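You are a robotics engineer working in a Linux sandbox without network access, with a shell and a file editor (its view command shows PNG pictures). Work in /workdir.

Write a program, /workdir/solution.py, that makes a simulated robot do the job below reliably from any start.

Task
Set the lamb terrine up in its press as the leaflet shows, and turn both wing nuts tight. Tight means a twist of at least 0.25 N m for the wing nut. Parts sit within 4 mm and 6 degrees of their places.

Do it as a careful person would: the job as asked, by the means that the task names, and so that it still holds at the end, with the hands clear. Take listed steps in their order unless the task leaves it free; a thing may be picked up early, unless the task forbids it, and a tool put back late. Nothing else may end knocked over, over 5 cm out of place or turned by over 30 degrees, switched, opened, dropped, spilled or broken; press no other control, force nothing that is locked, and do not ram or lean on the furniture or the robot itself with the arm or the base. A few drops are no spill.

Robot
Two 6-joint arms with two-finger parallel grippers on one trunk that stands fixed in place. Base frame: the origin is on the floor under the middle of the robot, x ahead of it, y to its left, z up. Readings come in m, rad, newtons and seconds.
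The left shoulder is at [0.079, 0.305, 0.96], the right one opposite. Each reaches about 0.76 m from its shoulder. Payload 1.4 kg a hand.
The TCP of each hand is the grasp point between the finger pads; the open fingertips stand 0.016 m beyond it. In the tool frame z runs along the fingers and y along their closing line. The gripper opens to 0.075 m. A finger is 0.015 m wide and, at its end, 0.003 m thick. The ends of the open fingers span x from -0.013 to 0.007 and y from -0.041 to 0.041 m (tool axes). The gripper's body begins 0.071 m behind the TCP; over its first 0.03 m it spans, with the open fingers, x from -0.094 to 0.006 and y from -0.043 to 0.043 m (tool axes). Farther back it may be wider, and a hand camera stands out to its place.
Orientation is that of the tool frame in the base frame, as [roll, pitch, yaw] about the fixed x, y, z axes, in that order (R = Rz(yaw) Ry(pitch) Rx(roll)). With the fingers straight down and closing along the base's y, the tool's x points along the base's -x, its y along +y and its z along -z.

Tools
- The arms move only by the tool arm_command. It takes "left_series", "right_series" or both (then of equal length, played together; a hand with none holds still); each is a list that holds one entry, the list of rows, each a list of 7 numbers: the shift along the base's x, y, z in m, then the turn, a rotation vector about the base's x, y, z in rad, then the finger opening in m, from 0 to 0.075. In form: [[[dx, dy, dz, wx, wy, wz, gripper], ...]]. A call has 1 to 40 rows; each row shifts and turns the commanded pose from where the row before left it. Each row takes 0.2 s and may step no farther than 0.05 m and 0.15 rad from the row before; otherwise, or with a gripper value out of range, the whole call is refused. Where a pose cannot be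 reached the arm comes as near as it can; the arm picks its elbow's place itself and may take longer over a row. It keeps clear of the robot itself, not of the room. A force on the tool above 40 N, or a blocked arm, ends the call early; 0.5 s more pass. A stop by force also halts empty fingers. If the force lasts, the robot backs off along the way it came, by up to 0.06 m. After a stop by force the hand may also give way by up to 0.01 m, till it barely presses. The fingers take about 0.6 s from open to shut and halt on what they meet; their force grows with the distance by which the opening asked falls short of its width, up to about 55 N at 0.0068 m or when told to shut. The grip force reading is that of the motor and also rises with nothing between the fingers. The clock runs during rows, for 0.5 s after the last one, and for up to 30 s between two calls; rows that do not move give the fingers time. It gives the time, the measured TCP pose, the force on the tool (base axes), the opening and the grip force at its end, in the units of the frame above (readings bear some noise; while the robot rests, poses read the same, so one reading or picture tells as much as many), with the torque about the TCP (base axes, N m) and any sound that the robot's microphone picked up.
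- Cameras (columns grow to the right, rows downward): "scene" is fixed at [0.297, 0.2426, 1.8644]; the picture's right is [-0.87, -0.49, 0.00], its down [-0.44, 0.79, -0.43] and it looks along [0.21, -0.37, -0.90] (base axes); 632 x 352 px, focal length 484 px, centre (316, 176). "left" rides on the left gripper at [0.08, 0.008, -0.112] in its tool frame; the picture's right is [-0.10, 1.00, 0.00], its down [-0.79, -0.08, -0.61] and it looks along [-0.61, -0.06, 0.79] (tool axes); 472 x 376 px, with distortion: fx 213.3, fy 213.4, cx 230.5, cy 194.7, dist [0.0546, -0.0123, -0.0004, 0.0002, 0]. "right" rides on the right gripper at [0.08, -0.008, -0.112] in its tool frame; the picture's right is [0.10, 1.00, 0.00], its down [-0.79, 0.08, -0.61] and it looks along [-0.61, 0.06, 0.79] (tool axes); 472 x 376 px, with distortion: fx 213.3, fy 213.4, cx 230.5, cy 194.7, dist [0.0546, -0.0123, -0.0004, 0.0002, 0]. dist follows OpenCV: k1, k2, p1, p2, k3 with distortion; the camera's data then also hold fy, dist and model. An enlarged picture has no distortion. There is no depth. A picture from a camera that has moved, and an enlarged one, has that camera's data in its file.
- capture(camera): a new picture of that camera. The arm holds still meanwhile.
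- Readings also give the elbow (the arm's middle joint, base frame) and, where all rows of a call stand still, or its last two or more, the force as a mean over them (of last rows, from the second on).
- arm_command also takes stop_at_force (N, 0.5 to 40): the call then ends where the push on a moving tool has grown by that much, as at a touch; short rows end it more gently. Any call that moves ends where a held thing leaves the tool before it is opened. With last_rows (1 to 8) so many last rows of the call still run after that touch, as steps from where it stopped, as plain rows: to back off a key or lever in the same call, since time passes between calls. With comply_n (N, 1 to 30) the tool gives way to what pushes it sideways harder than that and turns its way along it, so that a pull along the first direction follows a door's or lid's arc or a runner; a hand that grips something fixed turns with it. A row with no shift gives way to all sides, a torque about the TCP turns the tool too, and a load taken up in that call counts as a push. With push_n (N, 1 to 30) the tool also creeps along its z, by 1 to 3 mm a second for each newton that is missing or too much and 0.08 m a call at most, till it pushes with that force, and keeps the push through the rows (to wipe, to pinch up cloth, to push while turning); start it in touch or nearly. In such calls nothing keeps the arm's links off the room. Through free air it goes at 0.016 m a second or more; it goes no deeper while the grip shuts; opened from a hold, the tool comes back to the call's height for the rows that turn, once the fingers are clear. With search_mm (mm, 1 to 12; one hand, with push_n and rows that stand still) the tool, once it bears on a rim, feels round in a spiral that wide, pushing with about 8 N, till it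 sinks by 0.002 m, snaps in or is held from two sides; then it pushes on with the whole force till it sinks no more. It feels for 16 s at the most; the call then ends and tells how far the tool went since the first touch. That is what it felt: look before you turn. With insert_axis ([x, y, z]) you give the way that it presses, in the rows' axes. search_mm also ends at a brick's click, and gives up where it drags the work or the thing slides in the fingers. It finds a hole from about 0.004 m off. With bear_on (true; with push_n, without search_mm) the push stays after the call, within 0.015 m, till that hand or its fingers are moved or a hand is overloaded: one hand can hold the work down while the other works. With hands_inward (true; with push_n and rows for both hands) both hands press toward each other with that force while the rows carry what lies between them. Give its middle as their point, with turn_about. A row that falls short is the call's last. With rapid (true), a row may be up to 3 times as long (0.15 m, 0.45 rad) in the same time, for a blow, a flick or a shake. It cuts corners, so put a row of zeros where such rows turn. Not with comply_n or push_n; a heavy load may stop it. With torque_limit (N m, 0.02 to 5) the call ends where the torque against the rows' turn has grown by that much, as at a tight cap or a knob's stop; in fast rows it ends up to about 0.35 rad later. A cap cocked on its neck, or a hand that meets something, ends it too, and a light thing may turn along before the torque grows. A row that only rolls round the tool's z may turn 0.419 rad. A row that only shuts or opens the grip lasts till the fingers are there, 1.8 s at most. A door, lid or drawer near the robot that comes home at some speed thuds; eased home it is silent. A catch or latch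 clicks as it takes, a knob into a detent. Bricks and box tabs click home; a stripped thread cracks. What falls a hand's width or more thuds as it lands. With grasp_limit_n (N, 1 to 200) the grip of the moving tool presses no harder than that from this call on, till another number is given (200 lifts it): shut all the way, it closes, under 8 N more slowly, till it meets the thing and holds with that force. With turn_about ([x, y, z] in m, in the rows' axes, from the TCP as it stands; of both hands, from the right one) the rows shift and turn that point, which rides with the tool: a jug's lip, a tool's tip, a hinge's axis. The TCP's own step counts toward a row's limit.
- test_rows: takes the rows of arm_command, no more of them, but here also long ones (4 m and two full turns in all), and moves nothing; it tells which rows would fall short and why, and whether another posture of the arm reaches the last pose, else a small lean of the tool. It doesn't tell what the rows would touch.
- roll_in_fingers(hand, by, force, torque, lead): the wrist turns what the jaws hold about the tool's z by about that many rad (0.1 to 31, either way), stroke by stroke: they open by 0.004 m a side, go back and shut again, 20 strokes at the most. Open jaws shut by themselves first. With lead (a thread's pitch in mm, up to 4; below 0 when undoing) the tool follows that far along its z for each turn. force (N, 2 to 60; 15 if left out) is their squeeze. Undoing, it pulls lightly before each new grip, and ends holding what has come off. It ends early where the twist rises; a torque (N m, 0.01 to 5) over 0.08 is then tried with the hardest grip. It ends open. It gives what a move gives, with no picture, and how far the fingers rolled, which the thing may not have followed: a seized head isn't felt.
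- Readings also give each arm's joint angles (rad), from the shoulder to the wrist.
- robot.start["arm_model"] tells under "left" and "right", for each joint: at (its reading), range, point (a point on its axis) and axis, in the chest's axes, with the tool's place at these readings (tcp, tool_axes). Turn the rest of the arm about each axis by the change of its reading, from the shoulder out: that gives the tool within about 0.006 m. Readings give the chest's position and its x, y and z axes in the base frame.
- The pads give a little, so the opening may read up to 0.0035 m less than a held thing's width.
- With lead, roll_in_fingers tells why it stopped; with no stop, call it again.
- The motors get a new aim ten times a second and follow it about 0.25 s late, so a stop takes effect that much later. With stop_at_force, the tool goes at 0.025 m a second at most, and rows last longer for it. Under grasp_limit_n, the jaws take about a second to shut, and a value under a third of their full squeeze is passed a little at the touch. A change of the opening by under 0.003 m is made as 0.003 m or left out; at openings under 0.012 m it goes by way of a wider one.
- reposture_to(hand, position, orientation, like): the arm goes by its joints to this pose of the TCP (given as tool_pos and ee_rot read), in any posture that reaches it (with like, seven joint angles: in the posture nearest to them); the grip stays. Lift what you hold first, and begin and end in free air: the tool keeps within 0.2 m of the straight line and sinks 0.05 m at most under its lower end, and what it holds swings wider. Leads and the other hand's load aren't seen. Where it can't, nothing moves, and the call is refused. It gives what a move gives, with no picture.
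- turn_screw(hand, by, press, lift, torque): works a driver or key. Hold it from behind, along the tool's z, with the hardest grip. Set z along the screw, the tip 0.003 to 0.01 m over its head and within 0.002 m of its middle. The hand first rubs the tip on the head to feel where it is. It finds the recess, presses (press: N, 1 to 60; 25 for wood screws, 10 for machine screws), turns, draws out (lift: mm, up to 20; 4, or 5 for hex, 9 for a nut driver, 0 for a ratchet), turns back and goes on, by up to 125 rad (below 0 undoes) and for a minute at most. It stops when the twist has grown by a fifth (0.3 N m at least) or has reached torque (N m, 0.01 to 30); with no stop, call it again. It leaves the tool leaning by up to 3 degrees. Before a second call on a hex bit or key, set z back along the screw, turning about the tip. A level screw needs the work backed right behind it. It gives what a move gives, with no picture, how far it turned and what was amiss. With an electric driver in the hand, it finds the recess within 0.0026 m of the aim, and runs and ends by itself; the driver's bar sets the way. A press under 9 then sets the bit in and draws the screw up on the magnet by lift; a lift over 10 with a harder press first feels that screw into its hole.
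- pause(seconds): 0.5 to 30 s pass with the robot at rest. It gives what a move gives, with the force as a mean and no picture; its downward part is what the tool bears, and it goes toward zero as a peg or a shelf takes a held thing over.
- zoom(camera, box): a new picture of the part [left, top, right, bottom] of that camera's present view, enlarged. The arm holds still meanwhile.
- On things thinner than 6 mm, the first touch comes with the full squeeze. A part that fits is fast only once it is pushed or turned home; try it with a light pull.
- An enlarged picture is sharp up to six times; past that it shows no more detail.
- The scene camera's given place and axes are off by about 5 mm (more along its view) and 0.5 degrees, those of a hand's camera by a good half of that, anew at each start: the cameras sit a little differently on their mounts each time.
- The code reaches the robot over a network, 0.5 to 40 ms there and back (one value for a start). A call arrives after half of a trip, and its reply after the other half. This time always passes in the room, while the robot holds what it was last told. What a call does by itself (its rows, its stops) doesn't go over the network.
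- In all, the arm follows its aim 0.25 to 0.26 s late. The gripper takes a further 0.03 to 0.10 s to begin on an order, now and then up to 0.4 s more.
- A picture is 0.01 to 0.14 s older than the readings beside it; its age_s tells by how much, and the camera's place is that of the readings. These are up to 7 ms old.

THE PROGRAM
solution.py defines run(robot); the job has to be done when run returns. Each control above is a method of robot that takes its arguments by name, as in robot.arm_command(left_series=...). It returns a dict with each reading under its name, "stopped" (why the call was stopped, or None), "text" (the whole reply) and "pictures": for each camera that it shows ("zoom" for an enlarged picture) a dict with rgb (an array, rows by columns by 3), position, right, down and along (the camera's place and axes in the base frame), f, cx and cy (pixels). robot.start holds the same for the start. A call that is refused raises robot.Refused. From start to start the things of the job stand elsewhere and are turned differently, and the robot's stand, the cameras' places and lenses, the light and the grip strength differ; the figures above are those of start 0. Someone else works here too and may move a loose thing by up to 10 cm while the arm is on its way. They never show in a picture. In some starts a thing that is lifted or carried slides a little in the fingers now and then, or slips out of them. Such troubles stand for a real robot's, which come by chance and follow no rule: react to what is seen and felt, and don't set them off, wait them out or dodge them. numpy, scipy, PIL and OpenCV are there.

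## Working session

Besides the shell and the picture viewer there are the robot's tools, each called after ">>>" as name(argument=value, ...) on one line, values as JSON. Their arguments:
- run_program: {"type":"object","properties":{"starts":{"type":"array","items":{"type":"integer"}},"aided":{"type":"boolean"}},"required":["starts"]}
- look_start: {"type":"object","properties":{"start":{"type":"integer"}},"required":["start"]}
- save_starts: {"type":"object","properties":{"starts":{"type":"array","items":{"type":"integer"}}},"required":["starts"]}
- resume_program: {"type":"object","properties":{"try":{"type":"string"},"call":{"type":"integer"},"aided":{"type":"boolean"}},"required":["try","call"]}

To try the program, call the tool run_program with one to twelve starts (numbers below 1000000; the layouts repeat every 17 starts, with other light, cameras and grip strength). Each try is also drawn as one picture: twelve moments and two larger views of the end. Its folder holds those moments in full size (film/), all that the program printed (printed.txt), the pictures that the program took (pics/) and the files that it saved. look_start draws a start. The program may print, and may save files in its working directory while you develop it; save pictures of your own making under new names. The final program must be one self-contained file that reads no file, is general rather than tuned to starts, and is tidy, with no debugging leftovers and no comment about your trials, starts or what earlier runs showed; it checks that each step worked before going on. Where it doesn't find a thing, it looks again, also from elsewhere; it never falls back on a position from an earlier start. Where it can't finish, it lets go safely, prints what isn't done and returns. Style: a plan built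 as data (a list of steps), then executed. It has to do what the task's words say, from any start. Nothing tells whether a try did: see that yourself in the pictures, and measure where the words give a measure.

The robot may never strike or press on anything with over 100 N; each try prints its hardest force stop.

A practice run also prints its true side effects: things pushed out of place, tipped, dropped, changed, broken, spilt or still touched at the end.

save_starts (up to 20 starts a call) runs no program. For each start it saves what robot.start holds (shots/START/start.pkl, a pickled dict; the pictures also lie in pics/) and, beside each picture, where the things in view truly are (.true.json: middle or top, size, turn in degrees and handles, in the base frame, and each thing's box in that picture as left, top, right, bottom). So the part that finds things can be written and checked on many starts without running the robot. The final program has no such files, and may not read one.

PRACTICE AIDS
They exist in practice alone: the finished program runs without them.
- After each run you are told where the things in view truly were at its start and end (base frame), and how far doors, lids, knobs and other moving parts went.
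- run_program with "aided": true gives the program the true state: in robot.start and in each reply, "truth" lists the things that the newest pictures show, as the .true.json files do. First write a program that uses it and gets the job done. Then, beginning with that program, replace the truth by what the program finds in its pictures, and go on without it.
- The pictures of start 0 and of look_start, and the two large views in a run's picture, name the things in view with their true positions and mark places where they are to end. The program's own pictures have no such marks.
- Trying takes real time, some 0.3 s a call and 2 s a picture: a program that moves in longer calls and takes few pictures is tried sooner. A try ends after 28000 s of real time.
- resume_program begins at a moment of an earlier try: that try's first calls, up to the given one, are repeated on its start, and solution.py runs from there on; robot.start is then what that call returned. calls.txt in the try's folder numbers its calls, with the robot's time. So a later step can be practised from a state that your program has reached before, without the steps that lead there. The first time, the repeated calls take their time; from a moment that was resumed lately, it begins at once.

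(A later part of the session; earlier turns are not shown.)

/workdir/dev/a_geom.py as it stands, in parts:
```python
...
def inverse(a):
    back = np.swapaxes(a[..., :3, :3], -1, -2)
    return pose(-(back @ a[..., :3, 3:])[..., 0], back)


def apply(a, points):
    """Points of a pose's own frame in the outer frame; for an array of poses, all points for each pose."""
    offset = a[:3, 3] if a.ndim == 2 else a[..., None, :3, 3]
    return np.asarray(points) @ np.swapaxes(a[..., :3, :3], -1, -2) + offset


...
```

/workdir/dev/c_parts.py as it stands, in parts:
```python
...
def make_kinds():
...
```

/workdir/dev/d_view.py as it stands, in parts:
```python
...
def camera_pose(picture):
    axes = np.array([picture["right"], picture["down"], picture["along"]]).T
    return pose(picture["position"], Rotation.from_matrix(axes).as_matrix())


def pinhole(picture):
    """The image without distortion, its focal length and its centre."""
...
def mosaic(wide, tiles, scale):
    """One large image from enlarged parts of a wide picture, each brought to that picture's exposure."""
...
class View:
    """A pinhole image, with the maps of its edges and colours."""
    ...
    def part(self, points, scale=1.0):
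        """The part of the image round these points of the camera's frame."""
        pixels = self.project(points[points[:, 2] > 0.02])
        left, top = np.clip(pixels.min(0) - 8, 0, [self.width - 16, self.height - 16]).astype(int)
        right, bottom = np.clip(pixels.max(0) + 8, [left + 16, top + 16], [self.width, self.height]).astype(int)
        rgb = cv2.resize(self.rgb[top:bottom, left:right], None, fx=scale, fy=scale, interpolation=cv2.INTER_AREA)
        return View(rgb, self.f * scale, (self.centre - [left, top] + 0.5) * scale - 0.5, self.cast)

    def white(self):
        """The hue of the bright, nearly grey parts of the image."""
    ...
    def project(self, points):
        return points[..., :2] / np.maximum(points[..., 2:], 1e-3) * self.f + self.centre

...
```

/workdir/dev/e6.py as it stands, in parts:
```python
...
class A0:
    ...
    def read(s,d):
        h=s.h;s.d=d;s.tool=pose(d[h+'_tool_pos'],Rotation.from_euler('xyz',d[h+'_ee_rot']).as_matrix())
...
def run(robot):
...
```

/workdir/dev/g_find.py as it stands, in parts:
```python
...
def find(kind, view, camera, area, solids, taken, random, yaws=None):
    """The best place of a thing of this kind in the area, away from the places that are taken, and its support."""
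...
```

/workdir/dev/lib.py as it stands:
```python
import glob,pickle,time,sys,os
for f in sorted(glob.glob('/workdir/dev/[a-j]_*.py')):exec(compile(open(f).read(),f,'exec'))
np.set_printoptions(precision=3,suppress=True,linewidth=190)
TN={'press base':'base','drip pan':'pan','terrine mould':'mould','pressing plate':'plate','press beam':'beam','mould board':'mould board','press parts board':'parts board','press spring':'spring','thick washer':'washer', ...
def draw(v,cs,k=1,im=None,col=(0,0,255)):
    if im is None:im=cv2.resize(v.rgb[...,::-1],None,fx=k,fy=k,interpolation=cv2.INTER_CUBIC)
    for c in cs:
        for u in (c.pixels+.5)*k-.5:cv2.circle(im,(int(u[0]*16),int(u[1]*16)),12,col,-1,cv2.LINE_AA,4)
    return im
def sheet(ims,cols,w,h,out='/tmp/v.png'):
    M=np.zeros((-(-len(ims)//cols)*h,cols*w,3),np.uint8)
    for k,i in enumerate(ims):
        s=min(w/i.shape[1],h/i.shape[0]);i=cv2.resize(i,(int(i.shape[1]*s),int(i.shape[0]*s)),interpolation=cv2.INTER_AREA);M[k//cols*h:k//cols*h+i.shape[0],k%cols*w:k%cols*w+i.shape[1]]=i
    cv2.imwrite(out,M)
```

View /tmp/v.png

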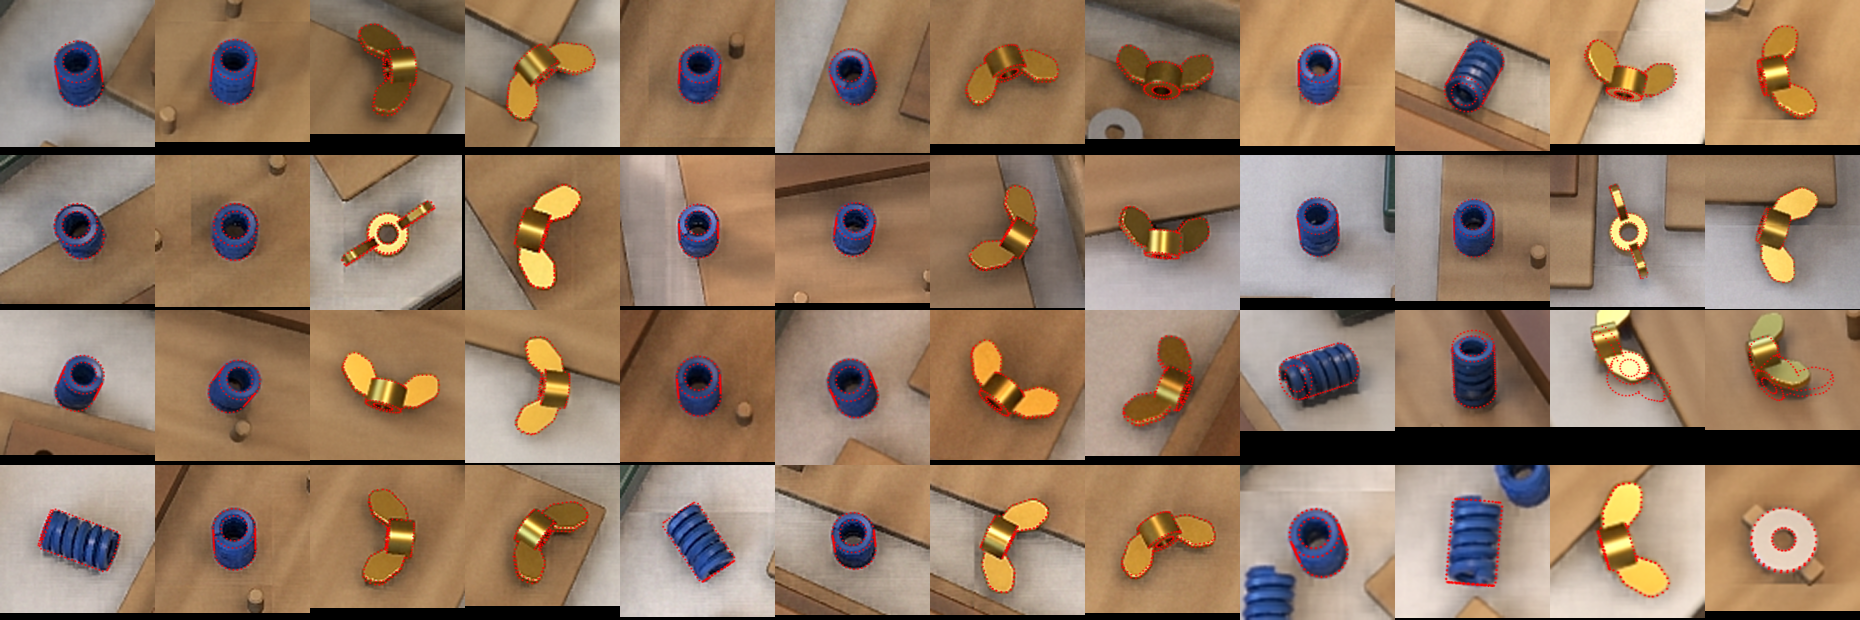

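```bash
cd /workdir/dev
cat > t2.py <<'E'
exec(open('/workdir/dev/lib.py').read())
D=pickle.load(open('/workdir/runs/008_start25/survey.pkl','rb'));cast=View(*pinhole(D['wide'])).white();v=View(*mosaic(D['wide'],[p for b,p in D['tiles']],4),cast);C=camera_pose(D['wide']);print(cast)
w=v.part(apply(inverse(C),np.array([[.28,-.28,.73],[.28,.33,.73],[.7,-.28,.73],[.7,.33,.8]])));im=w.rgb[...,::-1].copy()
for t in D['start']['truth']:
    if t['name'] in TN:
        u=w.project(apply(inverse(C),np.array([*t['centre'][:2],t['foot_top_z'][1] if 'base' not in t['name'] else .75])));print(t['name'],np.median(w.hue[int(u[1])-3:int(u[1])+4,int(u[0])-3:int(u[0])+4],(0,1)),end='; ')
h=np.dstack([128+w.hue[...,1]*200,128-0*w.hue[...,1],128+w.hue[...,0]*400]).clip(0,255).astype(np.uint8)
sheet([im,h],2,900,600)
import cProfile,pstats
K=make_kinds();rng=np.random.default_rng(0)
cProfile.run("for n in('mould','beam','nut','washer','spring'):find(K[n],v,C,((.2,-.47),(.8,.42)),[],[],rng)",'/tmp/prof');pstats.Stats('/tmp/prof').sort_stats('tottime').print_stats(7)
E
python t2.py | cut -c1-700 | grep -v '^$'
```

```text
[ 0.067 -0.081]
press base [-0.376  0.213]; drip pan [-0.293  0.222]; terrine mould [ 0.234 -0.03 ]; pressing plate [0.111 0.069]; press beam [ 0.197 -0.016]; press spring [-0.033  0.059]; thick washer [-0.142  0.206]; press spring [ 0.134 -0.12 ]; thick washer [-0.125  0.187]; wing nut [ 0.105 -0.21 ]; wing nut [-0.014  0.045]; press parts board [ 0.186 -0.215]; Wed Dec 30 14:20:30 2026    /tmp/prof
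         356823 function calls in 10.962 seconds
   Ordered by: internal time
   List reduced from 225 to 7 due to restriction <7>
   ncalls  tottime  percall  cumtime  percall filename:lineno(function)
     2031    2.097    0.001    2.097    0.001 /workdir/dev/d_view.py:75(project)
    12151    2.082    0.000    2.082    0.000 {method 'reduce' of 'numpy.ufunc' objects}
      967    1.987    0.002    2.218    0.002 /workdir/dev/d_view.py:70(at)
      956    1.297    0.001    3.401    0.004 /workdir/dev/g_find.py:40(pixels)
      508    0.520    0.001    3.590    0.007 /workdir/dev/d_view.py:64(likeness)
        5    0.512    0.102    9.456    1.891 /workdir/dev/g_find.py:26(guesses)
      459    0.365    0.001    1.929    0.004 /workdir/dev/d_view.py:99(edge_support)
```

View /tmp/v.png

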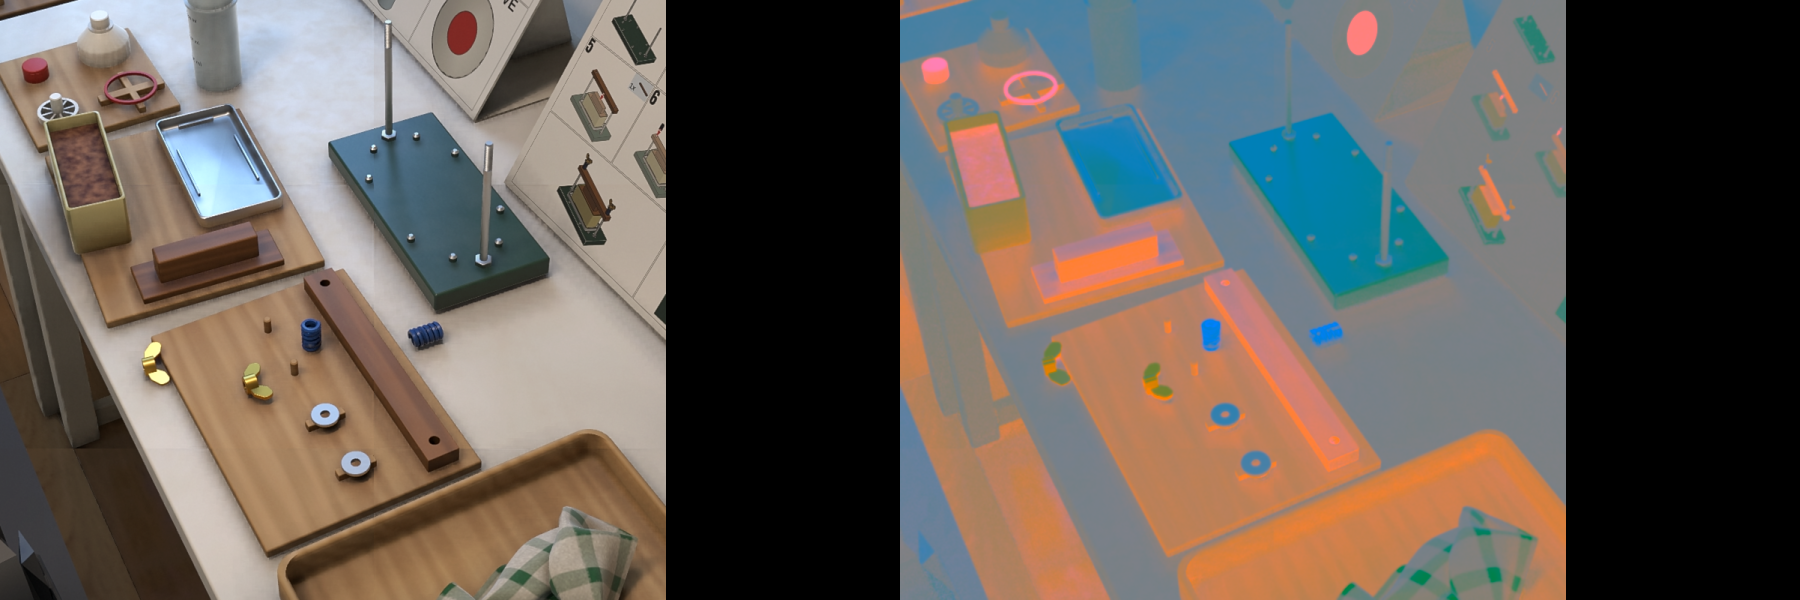

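```bash
cd /workdir; ls dev; wc -l dev/[a-j]_*.py
```

```text
a_geom.py
b_shape.py
c_parts.py
cal1.py
cal2.py
cal3.py
cal4.py
cal5.py
d_view.py
dims.py
e1.py
e2.py
e3.py
e4.py
e5.py
e6.py
e_arm.py
f_belief.py
g_find.py
kin.py
lib.py
m1.py
m2.py
m3.py
m4.py
mont.py
ov0.py
t1.py
t2.py
x0.py
x1.py
  109 dev/a_geom.py
  160 dev/b_shape.py
  209 dev/c_parts.py
  238 dev/d_view.py
   77 dev/e_arm.py
  177 dev/f_belief.py
   95 dev/g_find.py
 1065 total
```

```bash
cd /workdir/dev; cat a_geom.py b_shape.py c_parts.py
```

```text
"""Sets a terrine up in its press and tightens the two wing nuts."""
import functools
import itertools

import cv2
import numpy as np
from scipy.linalg import block_diag
from scipy.spatial import ConvexHull
from scipy.spatial.transform import Rotation

# ---------------------------------------------------------------- poses

X_AXIS, Y_AXIS, UP = np.eye(3)
ORIGIN = np.zeros(3)
MM = 0.001
DEG = np.pi / 180


def unit(v):
    v = np.asarray(v, float)
    return v / (np.linalg.norm(v, axis=-1, keepdims=True) + 1e-12)


def skew(v):
    return np.array([[0.0, -v[2], v[1]], [v[2], 0.0, -v[0]], [-v[1], v[0], 0.0]])


def turn(vector):
    """The rotation matrix of a rotation vector."""
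    return cv2.Rodrigues(np.asarray(vector, float))[0]


def turn_vector(matrix):
    return Rotation.from_matrix(matrix).as_rotvec()


def pose(position=(0, 0, 0), rotation=None):
    """A pose, or an array of poses, as 4 by 4 matrices."""
    rotation = np.eye(3) if rotation is None else rotation
    out = np.zeros(np.broadcast_shapes(np.shape(position)[:-1], np.shape(rotation)[:-2]) + (4, 4))
    out[..., :3, :3], out[..., :3, 3], out[..., 3, 3] = rotation, position, 1
    return out


def flat_pose(x, y, z, yaw):
    return pose((x, y, z), turn(UP * yaw))


def inverse(a):
    back = np.swapaxes(a[..., :3, :3], -1, -2)
    return pose(-(back @ a[..., :3, 3:])[..., 0], back)


def apply(a, points):
    """Points of a pose's own frame in the outer frame; for an array of poses, all points for each pose."""
    offset = a[:3, 3] if a.ndim == 2 else a[..., None, :3, 3]
    return np.asarray(points) @ np.swapaxes(a[..., :3, :3], -1, -2) + offset


def nudged(a, step, about=None):
    """Pose a, turned by step[3:] about its origin or the given point, and shifted by step[:3]."""
    rotation, about = turn(step[3:]), a[:3, 3] if about is None else about
    return pose(about + rotation @ (a[:3, 3] - about) + step[:3], rotation @ a[:3, :3])


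def turned(vector, about=ORIGIN):
    return nudged(np.eye(4), np.r_[ORIGIN, vector], np.asarray(about, float))


def shifted(a, offset):
    return pose(a[..., :3, 3] + offset, a[..., :3, :3])


def difference(a, b):
    """The step that nudges pose b onto pose a."""
    return np.r_[a[:3, 3] - b[:3, 3], turn_vector(a[:3, :3] @ b[:3, :3].T)]


def yaw_of(a):
    return np.arctan2(a[1, 0], a[0, 0])


def tilt_of(a):
    return np.arccos(np.clip(a[2, 2], -1, 1))


def wrap(angle, period=2 * np.pi):
    return (angle + period / 2) % period - period / 2


def twist_about(point, axes=np.eye(3)):
    """Maps a step (shift, turn about the point), given in these axes, to a twist about the origin."""
    out = np.zeros((6, 6))
    out[:3, :3] = out[3:, 3:] = axes
    out[:3, 3:] = skew(point) @ axes
    return out


def align(a, b):
    """The smallest rotation that takes direction a to direction b."""
    axis = np.cross(a, b)
    return turn(unit(axis) * np.arctan2(np.linalg.norm(axis), np.dot(a, b)))


def spread_of(shift, angle):
    """Six standard deviations from those of a shift (mm) and of a turn (degrees), each one or three numbers."""
    return np.r_[np.broadcast_to(shift, 3) * MM, np.broadcast_to(angle, 3) * DEG]



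# ---------------------------------------------------------------- shapes

CREASE, OUTLINE, INNER, LIMB = range(4)


class Shape:
    """A rigid thing in its own frame: sampled edges for the cameras, convex solids for cover and clearance."""

    def __init__(self, spacing):
        self.spacing = spacing
        self.rows, self.solids = [], []

    def sample(self, point, tangent, face_a, face_b, radius, kind, weight):
        self.rows.append(np.r_[point, unit(tangent), unit(face_a), unit(face_b), radius, kind, weight])

    def line(self, a, b, face_a, face_b, radius=0.0, kind=CREASE, weight=1.0, spacing=None):
        """A straight edge between two faces; a and b lie on the axis of its rounding."""
        a, b = np.asarray(a, float), np.asarray(b, float)
        count = max(1, round(np.linalg.norm(b - a) / (spacing or self.spacing) + 0.013))
        for share in (np.arange(count) + 0.5) / count:
            self.sample(a + share * (b - a), b - a, face_a, face_b, radius, kind, weight)

    def ring(self, centre, radius, facing, side=1, fillet=0.0, kind=CREASE, weight=1.0, count=24):
        """A circular edge between a face that looks up or down and a wall that looks out or in."""
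        for angle in np.arange(count) * 2 * np.pi / count:
            out = np.array([np.cos(angle), np.sin(angle), 0.0])
            point = centre + out * (radius - side * fillet) - UP * facing * fillet
            wall = out * side if side else UP * facing
            self.sample(point, np.cross(UP, out), UP * facing, wall, fillet, kind, weight)

    def frame(self, centre, length, width, corner, facing, side=1, fillet=0.0, kind=CREASE, weight=1.0):
        """The same for a rectangle with rounded corners."""
        half = np.array([length / 2, width / 2, 0.0])
        centre = np.asarray(centre, float) - UP * facing * fillet
        for out in (X_AXIS, Y_AXIS, -X_AXIS, -Y_AXIS):
            along = np.cross(UP, out)
            middle = centre + out * (abs(out @ half) - side * fillet)
            reach = along * (abs(along @ half) - corner)
            wall = out * side if side else UP * facing
            self.line(middle - reach, middle + reach, UP * facing, wall, fillet, kind, weight)

    def rod(self, centre, radius, low, high, weight=1.0, spacing=None):
        """The two sides of an upright cylinder."""
        for sign in (1, -1):
            self.line(centre + UP * low, centre + UP * high, UP, UP, sign * radius, LIMB, weight, spacing)

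    def box(self, centre, length, width, low, high, corner=0.0, fillet=0.0, foot=1.0, solid=True):
        centre = np.asarray(centre, float)
        self.frame(centre + UP * high, length, width, corner, 1, 1, fillet)
        if foot:
            self.frame(centre + UP * low, length, width, corner, -1, 1, fillet, weight=foot)
        for sx in (1, -1):
            for sy in (1, -1):
                axis = centre + [sx * (length / 2 - corner), sy * (width / 2 - corner), 0]
                self.line(axis + UP * (low + fillet), axis + UP * (high - fillet), X_AXIS * sx, Y_AXIS * sy,
                          corner, OUTLINE)
        if solid:
            self.block(centre, length, width, low, high)

    def block(self, centre, length, width, low, high):
        self.solid([np.add(centre, [x * length / 2, y * width / 2, z])
                    for x in (1, -1) for y in (1, -1) for z in (low, high)])

    def drum(self, centre, radius, low, high):
        self.solid([np.add(centre, [radius * np.cos(a), radius * np.sin(a), z])
                    for a in np.arange(10) * np.pi / 5 for z in (low, high)])

    def walls(self, length, width, thickness, low, high):
        for sign in (1, -1):
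            self.block([0, sign * (width - thickness) / 2, 0], length, thickness, low, high)
            self.block([sign * (length - thickness) / 2, 0, 0], thickness, width, low, high)

    def solid(self, corners):
        corners = np.array(corners, float)
        self.solids.append((corners, np.unique(ConvexHull(corners).equations.round(7), axis=0)))

    def finish(self, grain=0.008):
        rows = np.array(self.rows).reshape(-1, 15)
        self.point, self.tangent, self.face_a, self.face_b = (rows[:, k:k + 3] for k in (0, 3, 6, 9))
        self.radius, self.kind, self.weight = rows[:, 12:].T
        self.corners = np.vstack([corners for corners, _ in self.solids])
        self.low, self.high = self.corners.min(0), self.corners.max(0)
        self.middle = (self.low + self.high) / 2
        self.size = np.linalg.norm(self.high - self.low)
        skin = [self.corners]
        for corners, _ in self.solids:
            faces = ConvexHull(corners).simplices
            for a, b in corners[np.unique(np.sort(np.r_[faces[:, :2], faces[:, 1:], faces[:, ::2]]), axis=0)]:
                skin.append(np.linspace(a, b, int(np.linalg.norm(b - a) / grain) + 2))
        skin = np.vstack(skin)
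        first = np.unique(np.floor(skin / grain), axis=0, return_index=True)[1]
        self.skin = skin[np.union1d(first, np.arange(len(self.corners)))]
        self.hull = self.corners[ConvexHull(self.corners).vertices]
        return self

    def edges(self, eye):
        """Indices and places of the edge samples that face an eye, and which of them are outlines."""
        ray = eye - self.point
        across = unit(np.cross(self.tangent, ray))
        bisector = unit(self.face_a + self.face_b)
        outward = across * np.sign(np.sum(across * bisector, 1) + 1e-9)[:, None]
        a, b = (np.sum(face * ray, 1) > 0 for face in (self.face_a, self.face_b))
        outline = (a != b) | (self.kind == LIMB)
        offset = np.where((self.kind == LIMB)[:, None], across, np.where(outline[:, None], outward, bisector))
        shown = np.select([self.kind == CREASE, self.kind == OUTLINE, self.kind == INNER], [a | b, a != b, a & b], True)
        shown &= np.abs(np.sum(unit(ray) * self.tangent, 1)) < 0.97
        index = np.flatnonzero(shown)
        return index, (self.point + offset * self.radius[:, None])[index], outline[index]

    def covers(self, points, eye, grow):
        """Which of the points this shape hides from the eye."""
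        hidden = np.zeros(len(points), bool)
        ray = eye - points
        for _, planes in self.solids:
            start = points @ planes[:, :3].T + planes[:, 3] - np.reshape(grow, (-1, 1))
            slope = ray @ planes[:, :3].T
            crossing = -start / np.where(np.abs(slope) < 1e-12, 1e-12, slope)
            enter = np.where(slope < 0, crossing, 0).max(1)
            leave = np.where(slope >= 0, crossing, 1).min(1)
            hidden |= np.maximum(enter, 0) < np.minimum(leave, 1)
        return hidden

    def distance(self, points, within):
        """A lower bound of each point's distance from the shape, up to a limit; below zero inside it."""
        out = np.full(points.shape[:-1], within)
        near = ((points > self.low - within) & (points < self.high + within)).all(-1)
        if near.any():
            points = points[near]
            out[near] = np.min([(points @ planes[:, :3].T + planes[:, 3]).max(-1) for _, planes in self.solids], axis=0)
        return np.minimum(out, within)

    def top(self, place, points):
        """The height of the placed shape's top over each of the points; zero beside it."""
        out = np.zeros(len(points))
        for corners, planes in self.solids:
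            corners = apply(place, corners)
            near = np.flatnonzero(((points[:, :2] > corners.min(0)[:2]) & (points[:, :2] < corners.max(0)[:2])).all(1))
            normals = planes[:, :3] @ place[:3, :3].T
            slope = np.where(np.abs(normals[:, 2]) < 1e-9, 1e-9, normals[:, 2])
            crossing = -((points[near] * [1, 1, 0] - place[:3, 3]) @ normals.T + planes[:, 3]) / slope
            upper, lower = crossing[:, slope > 0].min(1), crossing[:, slope < 0].max(1)
            out[near] = np.maximum(out[near], np.where(upper > lower, upper, 0))
        return out


def clearance(shape, places, others, within=0.02):
    """For each place of a shape, its distance from the nearest of the other placed shapes, up to a limit."""
    out = np.full(len(places), within)
    for other, other_place in others:
        relative = inverse(other_place) @ places
        hull = apply(relative, shape.hull)
        near = np.flatnonzero(((hull.max(1) > other.low - within) & (hull.min(1) < other.high + within)).all(1))
        if len(near):
            gap = other.distance(apply(relative[near], shape.skin), within).min(1)
            gap = np.minimum(gap, shape.distance(apply(inverse(relative[near]), other.skin), within).min(1))
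            out[near] = np.minimum(out[near], gap)
    return out


# ---------------------------------------------------------------- the things

TABLE = 0.73
BOARD = 0.01
POST, POST_TOP = 0.11, 0.172
FINGERTIP = 0.016
WIDE_OPEN = 0.075

# Colours, as the middle and the width of (log red/green, log blue/green).
GREEN = (-0.22, -0.02), (0.14, 0.2)
BLUE = (-0.42, 0.55), (0.4, 0.35)
BRASS = (0.22, -0.75), (0.2, 0.3)
PINE = (0.22, -0.28), (0.1, 0.14)
WALNUT = (0.3, -0.24), (0.11, 0.17)
MEAT = (0.36, -0.17), (0.12, 0.13)
STEEL = (-0.03, 0.05), (0.2, 0.2)


def board_shape(depth, fitted):
    shape = Shape(0.006)
    shape.box(ORIGIN, depth, 0.27, 0, BOARD, 0.002, 0.001, foot=0.5)
    for y in (0.025, 0.085) if fitted else ():
        shape.drum(Y_AXIS * y, 0.003, BOARD, BOARD + 0.016)
        shape.block(Y_AXIS * (y - 0.12), 0.036, 0.008, BOARD, BOARD + 0.008)
    return shape.finish(0.03)


def base_shape():
    shape = Shape(0.005)
    shape.box(ORIGIN, 0.26, 0.125, 0, 0.022, 0.004, 0.002, foot=0.5)
    for sign in (1, -1):
        foot = X_AXIS * sign * POST
        shape.rod(foot, 0.004, 0.032, POST_TOP - 0.031)
        shape.rod(foot, 0.0038, POST_TOP - 0.029, POST_TOP - 0.001, spacing=0.002)
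        shape.ring(foot + UP * POST_TOP, 0.0039, 1, fillet=0.0012, kind=OUTLINE, count=16)
        shape.drum(foot, 0.004, 0.022, POST_TOP)
        shape.drum(foot, 0.008, 0.022, 0.028)
        for x, y in ((0.05, 0.05), (0.05, -0.05), (0.093, 0.025), (0.093, -0.025)):
            stud = np.array([sign * x, y, 0.0])
            shape.ring(stud + UP * 0.028, 0.004, 1, fillet=0.002, kind=OUTLINE, weight=0.6, count=8)
            shape.block(stud, 0.007, 0.007, 0.022, 0.028)
    return shape.finish()


def pan_shape():
    shape = Shape(0.004)
    shape.frame(UP * 0.016, 0.175, 0.089, 0.008, 1, 1, 0.0005)
    shape.frame(UP * 0.016, 0.171, 0.085, 0.007, 1, -1, 0.0005)
    shape.frame(ORIGIN, 0.175, 0.089, 0.008, -1, 1, 0.002, weight=0.5)
    shape.walls(0.175, 0.089, 0.002, 0, 0.016)
    shape.block(ORIGIN, 0.175, 0.089, 0, 0.002)
    for sign in (1, -1):
        shape.box(Y_AXIS * sign * 0.032, 0.07, 0.003, 0.002, 0.005, 0, 0.0005, foot=0)
        shape.box(X_AXIS * sign * 0.078, 0.003, 0.036, 0.002, 0.005, 0, 0.0005, foot=0)
    return shape.finish()


def mould_shape():
    shape = Shape(0.004)
    shape.box(ORIGIN, 0.15, 0.058, 0, 0.06, 0.005, 0.001, foot=0.5, solid=False)
    shape.frame(UP * 0.06, 0.144, 0.052, 0.004, 1, -1, 0.0005)
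    shape.frame(UP * 0.046, 0.144, 0.052, 0.004, 1, -1, 0, INNER, 0.7)
    shape.walls(0.15, 0.058, 0.003, 0, 0.06)
    shape.block(ORIGIN, 0.15, 0.058, 0, 0.046)
    return shape.finish()


def plate_shape():
    shape = Shape(0.004)
    shape.box(ORIGIN, 0.142, 0.05, 0, 0.008, 0.002, 0.001, foot=0.7)
    shape.box(ORIGIN, 0.1, 0.023, 0.008, 0.036, 0.002, 0.001, foot=0)
    shape.frame(UP * 0.008, 0.1, 0.023, 0.002, 1, 1, 0, INNER, 0.7)
    return shape.finish()


def beam_shape():
    shape = Shape(0.004)
    shape.box(ORIGIN, 0.25, 0.03, 0, 0.016)
    for sign in (1, -1):
        shape.ring(np.array([sign * POST, 0, 0.016]), 0.0045, 1, 0, count=20)
        shape.ring(np.array([sign * POST, 0, 0]), 0.0045, -1, 0, count=20)
    return shape.finish()


def add_tube(shape, radius, bore, height, fillet):
    for z, facing in ((height, 1), (0.0, -1)):
        shape.ring(UP * z, radius, facing, 1, fillet, count=32)
        shape.ring(UP * z, bore, facing, 0, count=20)
    shape.rod(ORIGIN, radius, fillet, height - fillet)
    shape.drum(ORIGIN, radius, 0, height)


def tube_shape(*sizes):
    shape = Shape(0.0015)
    add_tube(shape, *sizes)
    return shape.finish(0.004)


def nut_shape():
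    shape = Shape(0.0018)
    add_tube(shape, 0.008, 0.0042, 0.0105, 0.0004)
    wing = np.array([(5.3, 2.0), (8.3, 2.5), (14, 3.9), (20.6, 10.4), (21.5, 13), (20.7, 17.4), (19.3, 19.1),
                     (17.2, 19.8), (10.3, 17.6), (5.3, 10.6)]) * MM
    for sign in (1, -1):
        rim = np.c_[sign * wing[:, 0], np.zeros(len(wing)), wing[:, 1]]
        for side in (Y_AXIS, -Y_AXIS):
            for a, b in zip(rim[1:], rim[2:]):
                shape.line(a + side * 0.0018, b + side * 0.0018, side, np.cross(Y_AXIS, b - a) * sign)
        for k in (4, 6):
            faces = (np.cross(Y_AXIS, rim[j + 1] - rim[j]) * sign for j in (k - 1, k))
            shape.line(rim[k] - Y_AXIS * 0.0018, rim[k] + Y_AXIS * 0.0018, *faces, kind=OUTLINE)
        shape.solid(np.r_[rim + Y_AXIS * 0.0018, rim - Y_AXIS * 0.0018])
    return shape.finish(0.004)


@functools.lru_cache(maxsize=None)
def gripper_shape(gap_mm, whole=True):
    """The hand in its tool frame, with the fingers' outer edges. The whole one has the camera, the wrist and a margin."""
    shape, half = Shape(0.001), gap_mm * MM / 2
    # Along the finger: its z, the x of its trailing edge and its thickness.
    sections = np.array([(16, -5, 2), (-11, -32, 6.5), (-48, -72, 21.5), (-72, -94, 21.5)]) * MM
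    for sign in (1, -1):
        for pair in (sections[:2], sections[1:]):
            shape.solid([(x, sign * (half + y), z) for z, back, thick in pair for x in (back, 0.006) for y in (0, thick)])
        edge = np.array([(6, 2.15, 14.5), (6, 6.4, -11), (6, 14, -30.5)]) * MM * [1, sign, 1] + Y_AXIS * sign * half
        for a, b in zip(edge, edge[1:]):
            shape.line(a, b, X_AXIS, X_AXIS)
        shape.line((0.006, sign * (half + 0.0005), 0.016), (0.006, sign * (half + 0.0013), 0.016), X_AXIS, X_AXIS,
                   weight=2, spacing=0.0002)
    margin = 0.003 if whole else 0.0
    shape.block(X_AXIS * -0.044, 0.1 + 2 * margin, 0.086 + 2 * margin, -0.101, -0.071 + margin)
    shape.drum(X_AXIS * -0.044, 0.034 + margin, -0.17, -0.101)
    if whole:
        shape.block(X_AXIS * -0.044, 0.1, 0.09, -0.26, -0.17)
        shape.block(X_AXIS * 0.04, 0.07, 0.03, -0.14, -0.118)
        shape.solid([(x * MM, y, z * MM) for x, z in ((95, -98), (64, -122), (111, -119), (80, -143))
                     for y in (0.026, -0.026)])
    return shape.finish(0.012)


class Grasp:
    """A way to hold a thing: the tool's pose in the thing's frame, with the point that the pads meet at."""

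    def __init__(self, tool, point, width, opening, cost):
        self.tool, self.point, self.width, self.opening, self.cost = tool, np.array(point, float), width, opening, cost


def pinches(points, width, opening, leans, depths, closing=Y_AXIS, cost=0.0, lean_cost=0.3):
    """Grasps from above at these points, leaning about the closing line, with the tips so deep past the point."""
    grasps = []
    for point, lean, depth, sign in itertools.product(points, leans, depths, (1, -1)):
        along = turn(closing * lean * DEG) @ -UP
        rotation = np.c_[np.cross(sign * closing, along), sign * closing, along]
        tool = pose(np.array(point) + along * (depth - FINGERTIP), rotation) @ pose(X_AXIS * (0.0005 + 0.2 * depth))
        price = cost + lean_cost * (lean / 45) ** 2 + 8 * abs(point[0]) + 250 * (max(depths) - depth)
        grasps.append(Grasp(tool, point, width, opening, price))
    return grasps


class Kind:
    """What all things of one sort share: shape, colour, symmetry, the ways they lie and the ways to hold them."""

    def __init__(self, shape, colour, paint, spins=2, flips=False, rolls=(0,), grasps=(), mass=0.02, rocks=0):
        self.shape, self.colour, self.grasps, self.mass, self.rocks = shape, colour, list(grasps), mass, rocks
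        self.paint = np.array(list(itertools.product(*paint))) * MM
        self.round, self.small = spins > 2, shape.size < 0.06
        self.rests = [turned(X_AXIS * roll * DEG) for roll in rolls]
        overturns = [np.eye(4), turned(X_AXIS * np.pi, shape.middle)][:1 + flips]
        self.symmetries = np.array([over @ turned(UP * 2 * np.pi * k / spins) for over in overturns for k in range(spins)])

    def support(self, contour, place):
        """How well a view bears out a thing of this kind at a place in the camera's frame (0 to 1)."""
        if not self.small:
            return contour.support()
        paint = contour.view.project(apply(place, self.paint))
        return contour.support() * min(1.0, 0.3 + 1.2 * contour.view.likeness(paint, self.colour).mean())


def make_kinds():
    def row(half, count):
        return np.linspace(-half, half, count)

    def along(offsets, z):
        return [(x * MM, 0, z * MM) for x in offsets]

    leans = range(-40, 41, 10)
    hub = pinches(along([0], 6), 0.016, 0.03, [0], [0.004])
    tips = pinches(along([0], 14), 0.043, 0.055, range(-90, 91, 10), [0.004, 0.0025], X_AXIS, 0.1, 0.05)
    return {
        "mould board": Kind(board_shape(0.22, False), PINE, (row(104, 6), row(129, 6), [10])),
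        "parts board": Kind(board_shape(0.2, True), PINE, (row(94, 6), row(129, 6), [10]), spins=1),
        "base": Kind(base_shape(), GREEN, (row(120, 6), row(55, 4), [22]), mass=1.6),
        "pan": Kind(pan_shape(), STEEL, (row(70, 5), row(24, 3), [2]), mass=0.2, grasps=pinches(
            [(x, 0.0435, 0.011) for x in (0, 0.012, -0.012)], 0.002, 0.013, leans, [0.006])),
        "mould": Kind(mould_shape(), MEAT, (row(60, 6), row(14, 3), [46]), mass=0.6, grasps=pinches(
            along([0, 6, 12, 24], 50), 0.058, 0.073, leans, [0.012])),
        "plate": Kind(plate_shape(), WALNUT, (row(44, 6), row(7, 3), [36]), mass=0.1, grasps=pinches(
            along([0, 6, 15, 30], 29), 0.023, 0.036, leans, [0.01])),
        "beam": Kind(beam_shape(), WALNUT, (row(95, 8), row(10, 3), [16]), flips=True, rolls=(0, 30), mass=0.1,
                     grasps=pinches(along([0, 30, 55], 9), 0.03, 0.043, leans, [0.006])),
        "spring": Kind(tube_shape(0.0088, 0.0055, 0.03, 0.0005), BLUE, (row(5, 2), row(5, 2), [5, 15, 25]), 24, True,
                       (0, 90, 65), pinches(along([0], 20), 0.018, 0.03, range(0, 91, 10), [0.006, 0.004]), rocks=12),
        "washer": Kind(tube_shape(0.012, 0.0043, 0.003, 0.0002), STEEL, (row(6, 2), row(6, 2), [3]), 24, True,
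                       grasps=pinches(along([0], 1.5), 0.024, 0.036, range(0, 51, 10), [0.004, 0.0008, -0.0003])),
        "nut": Kind(nut_shape(), BRASS, ([-16, -13, -10, 10, 13, 16], [0], [9, 13]), rolls=(0, 90),
                    grasps=hub + tips, rocks=20),
    }
```

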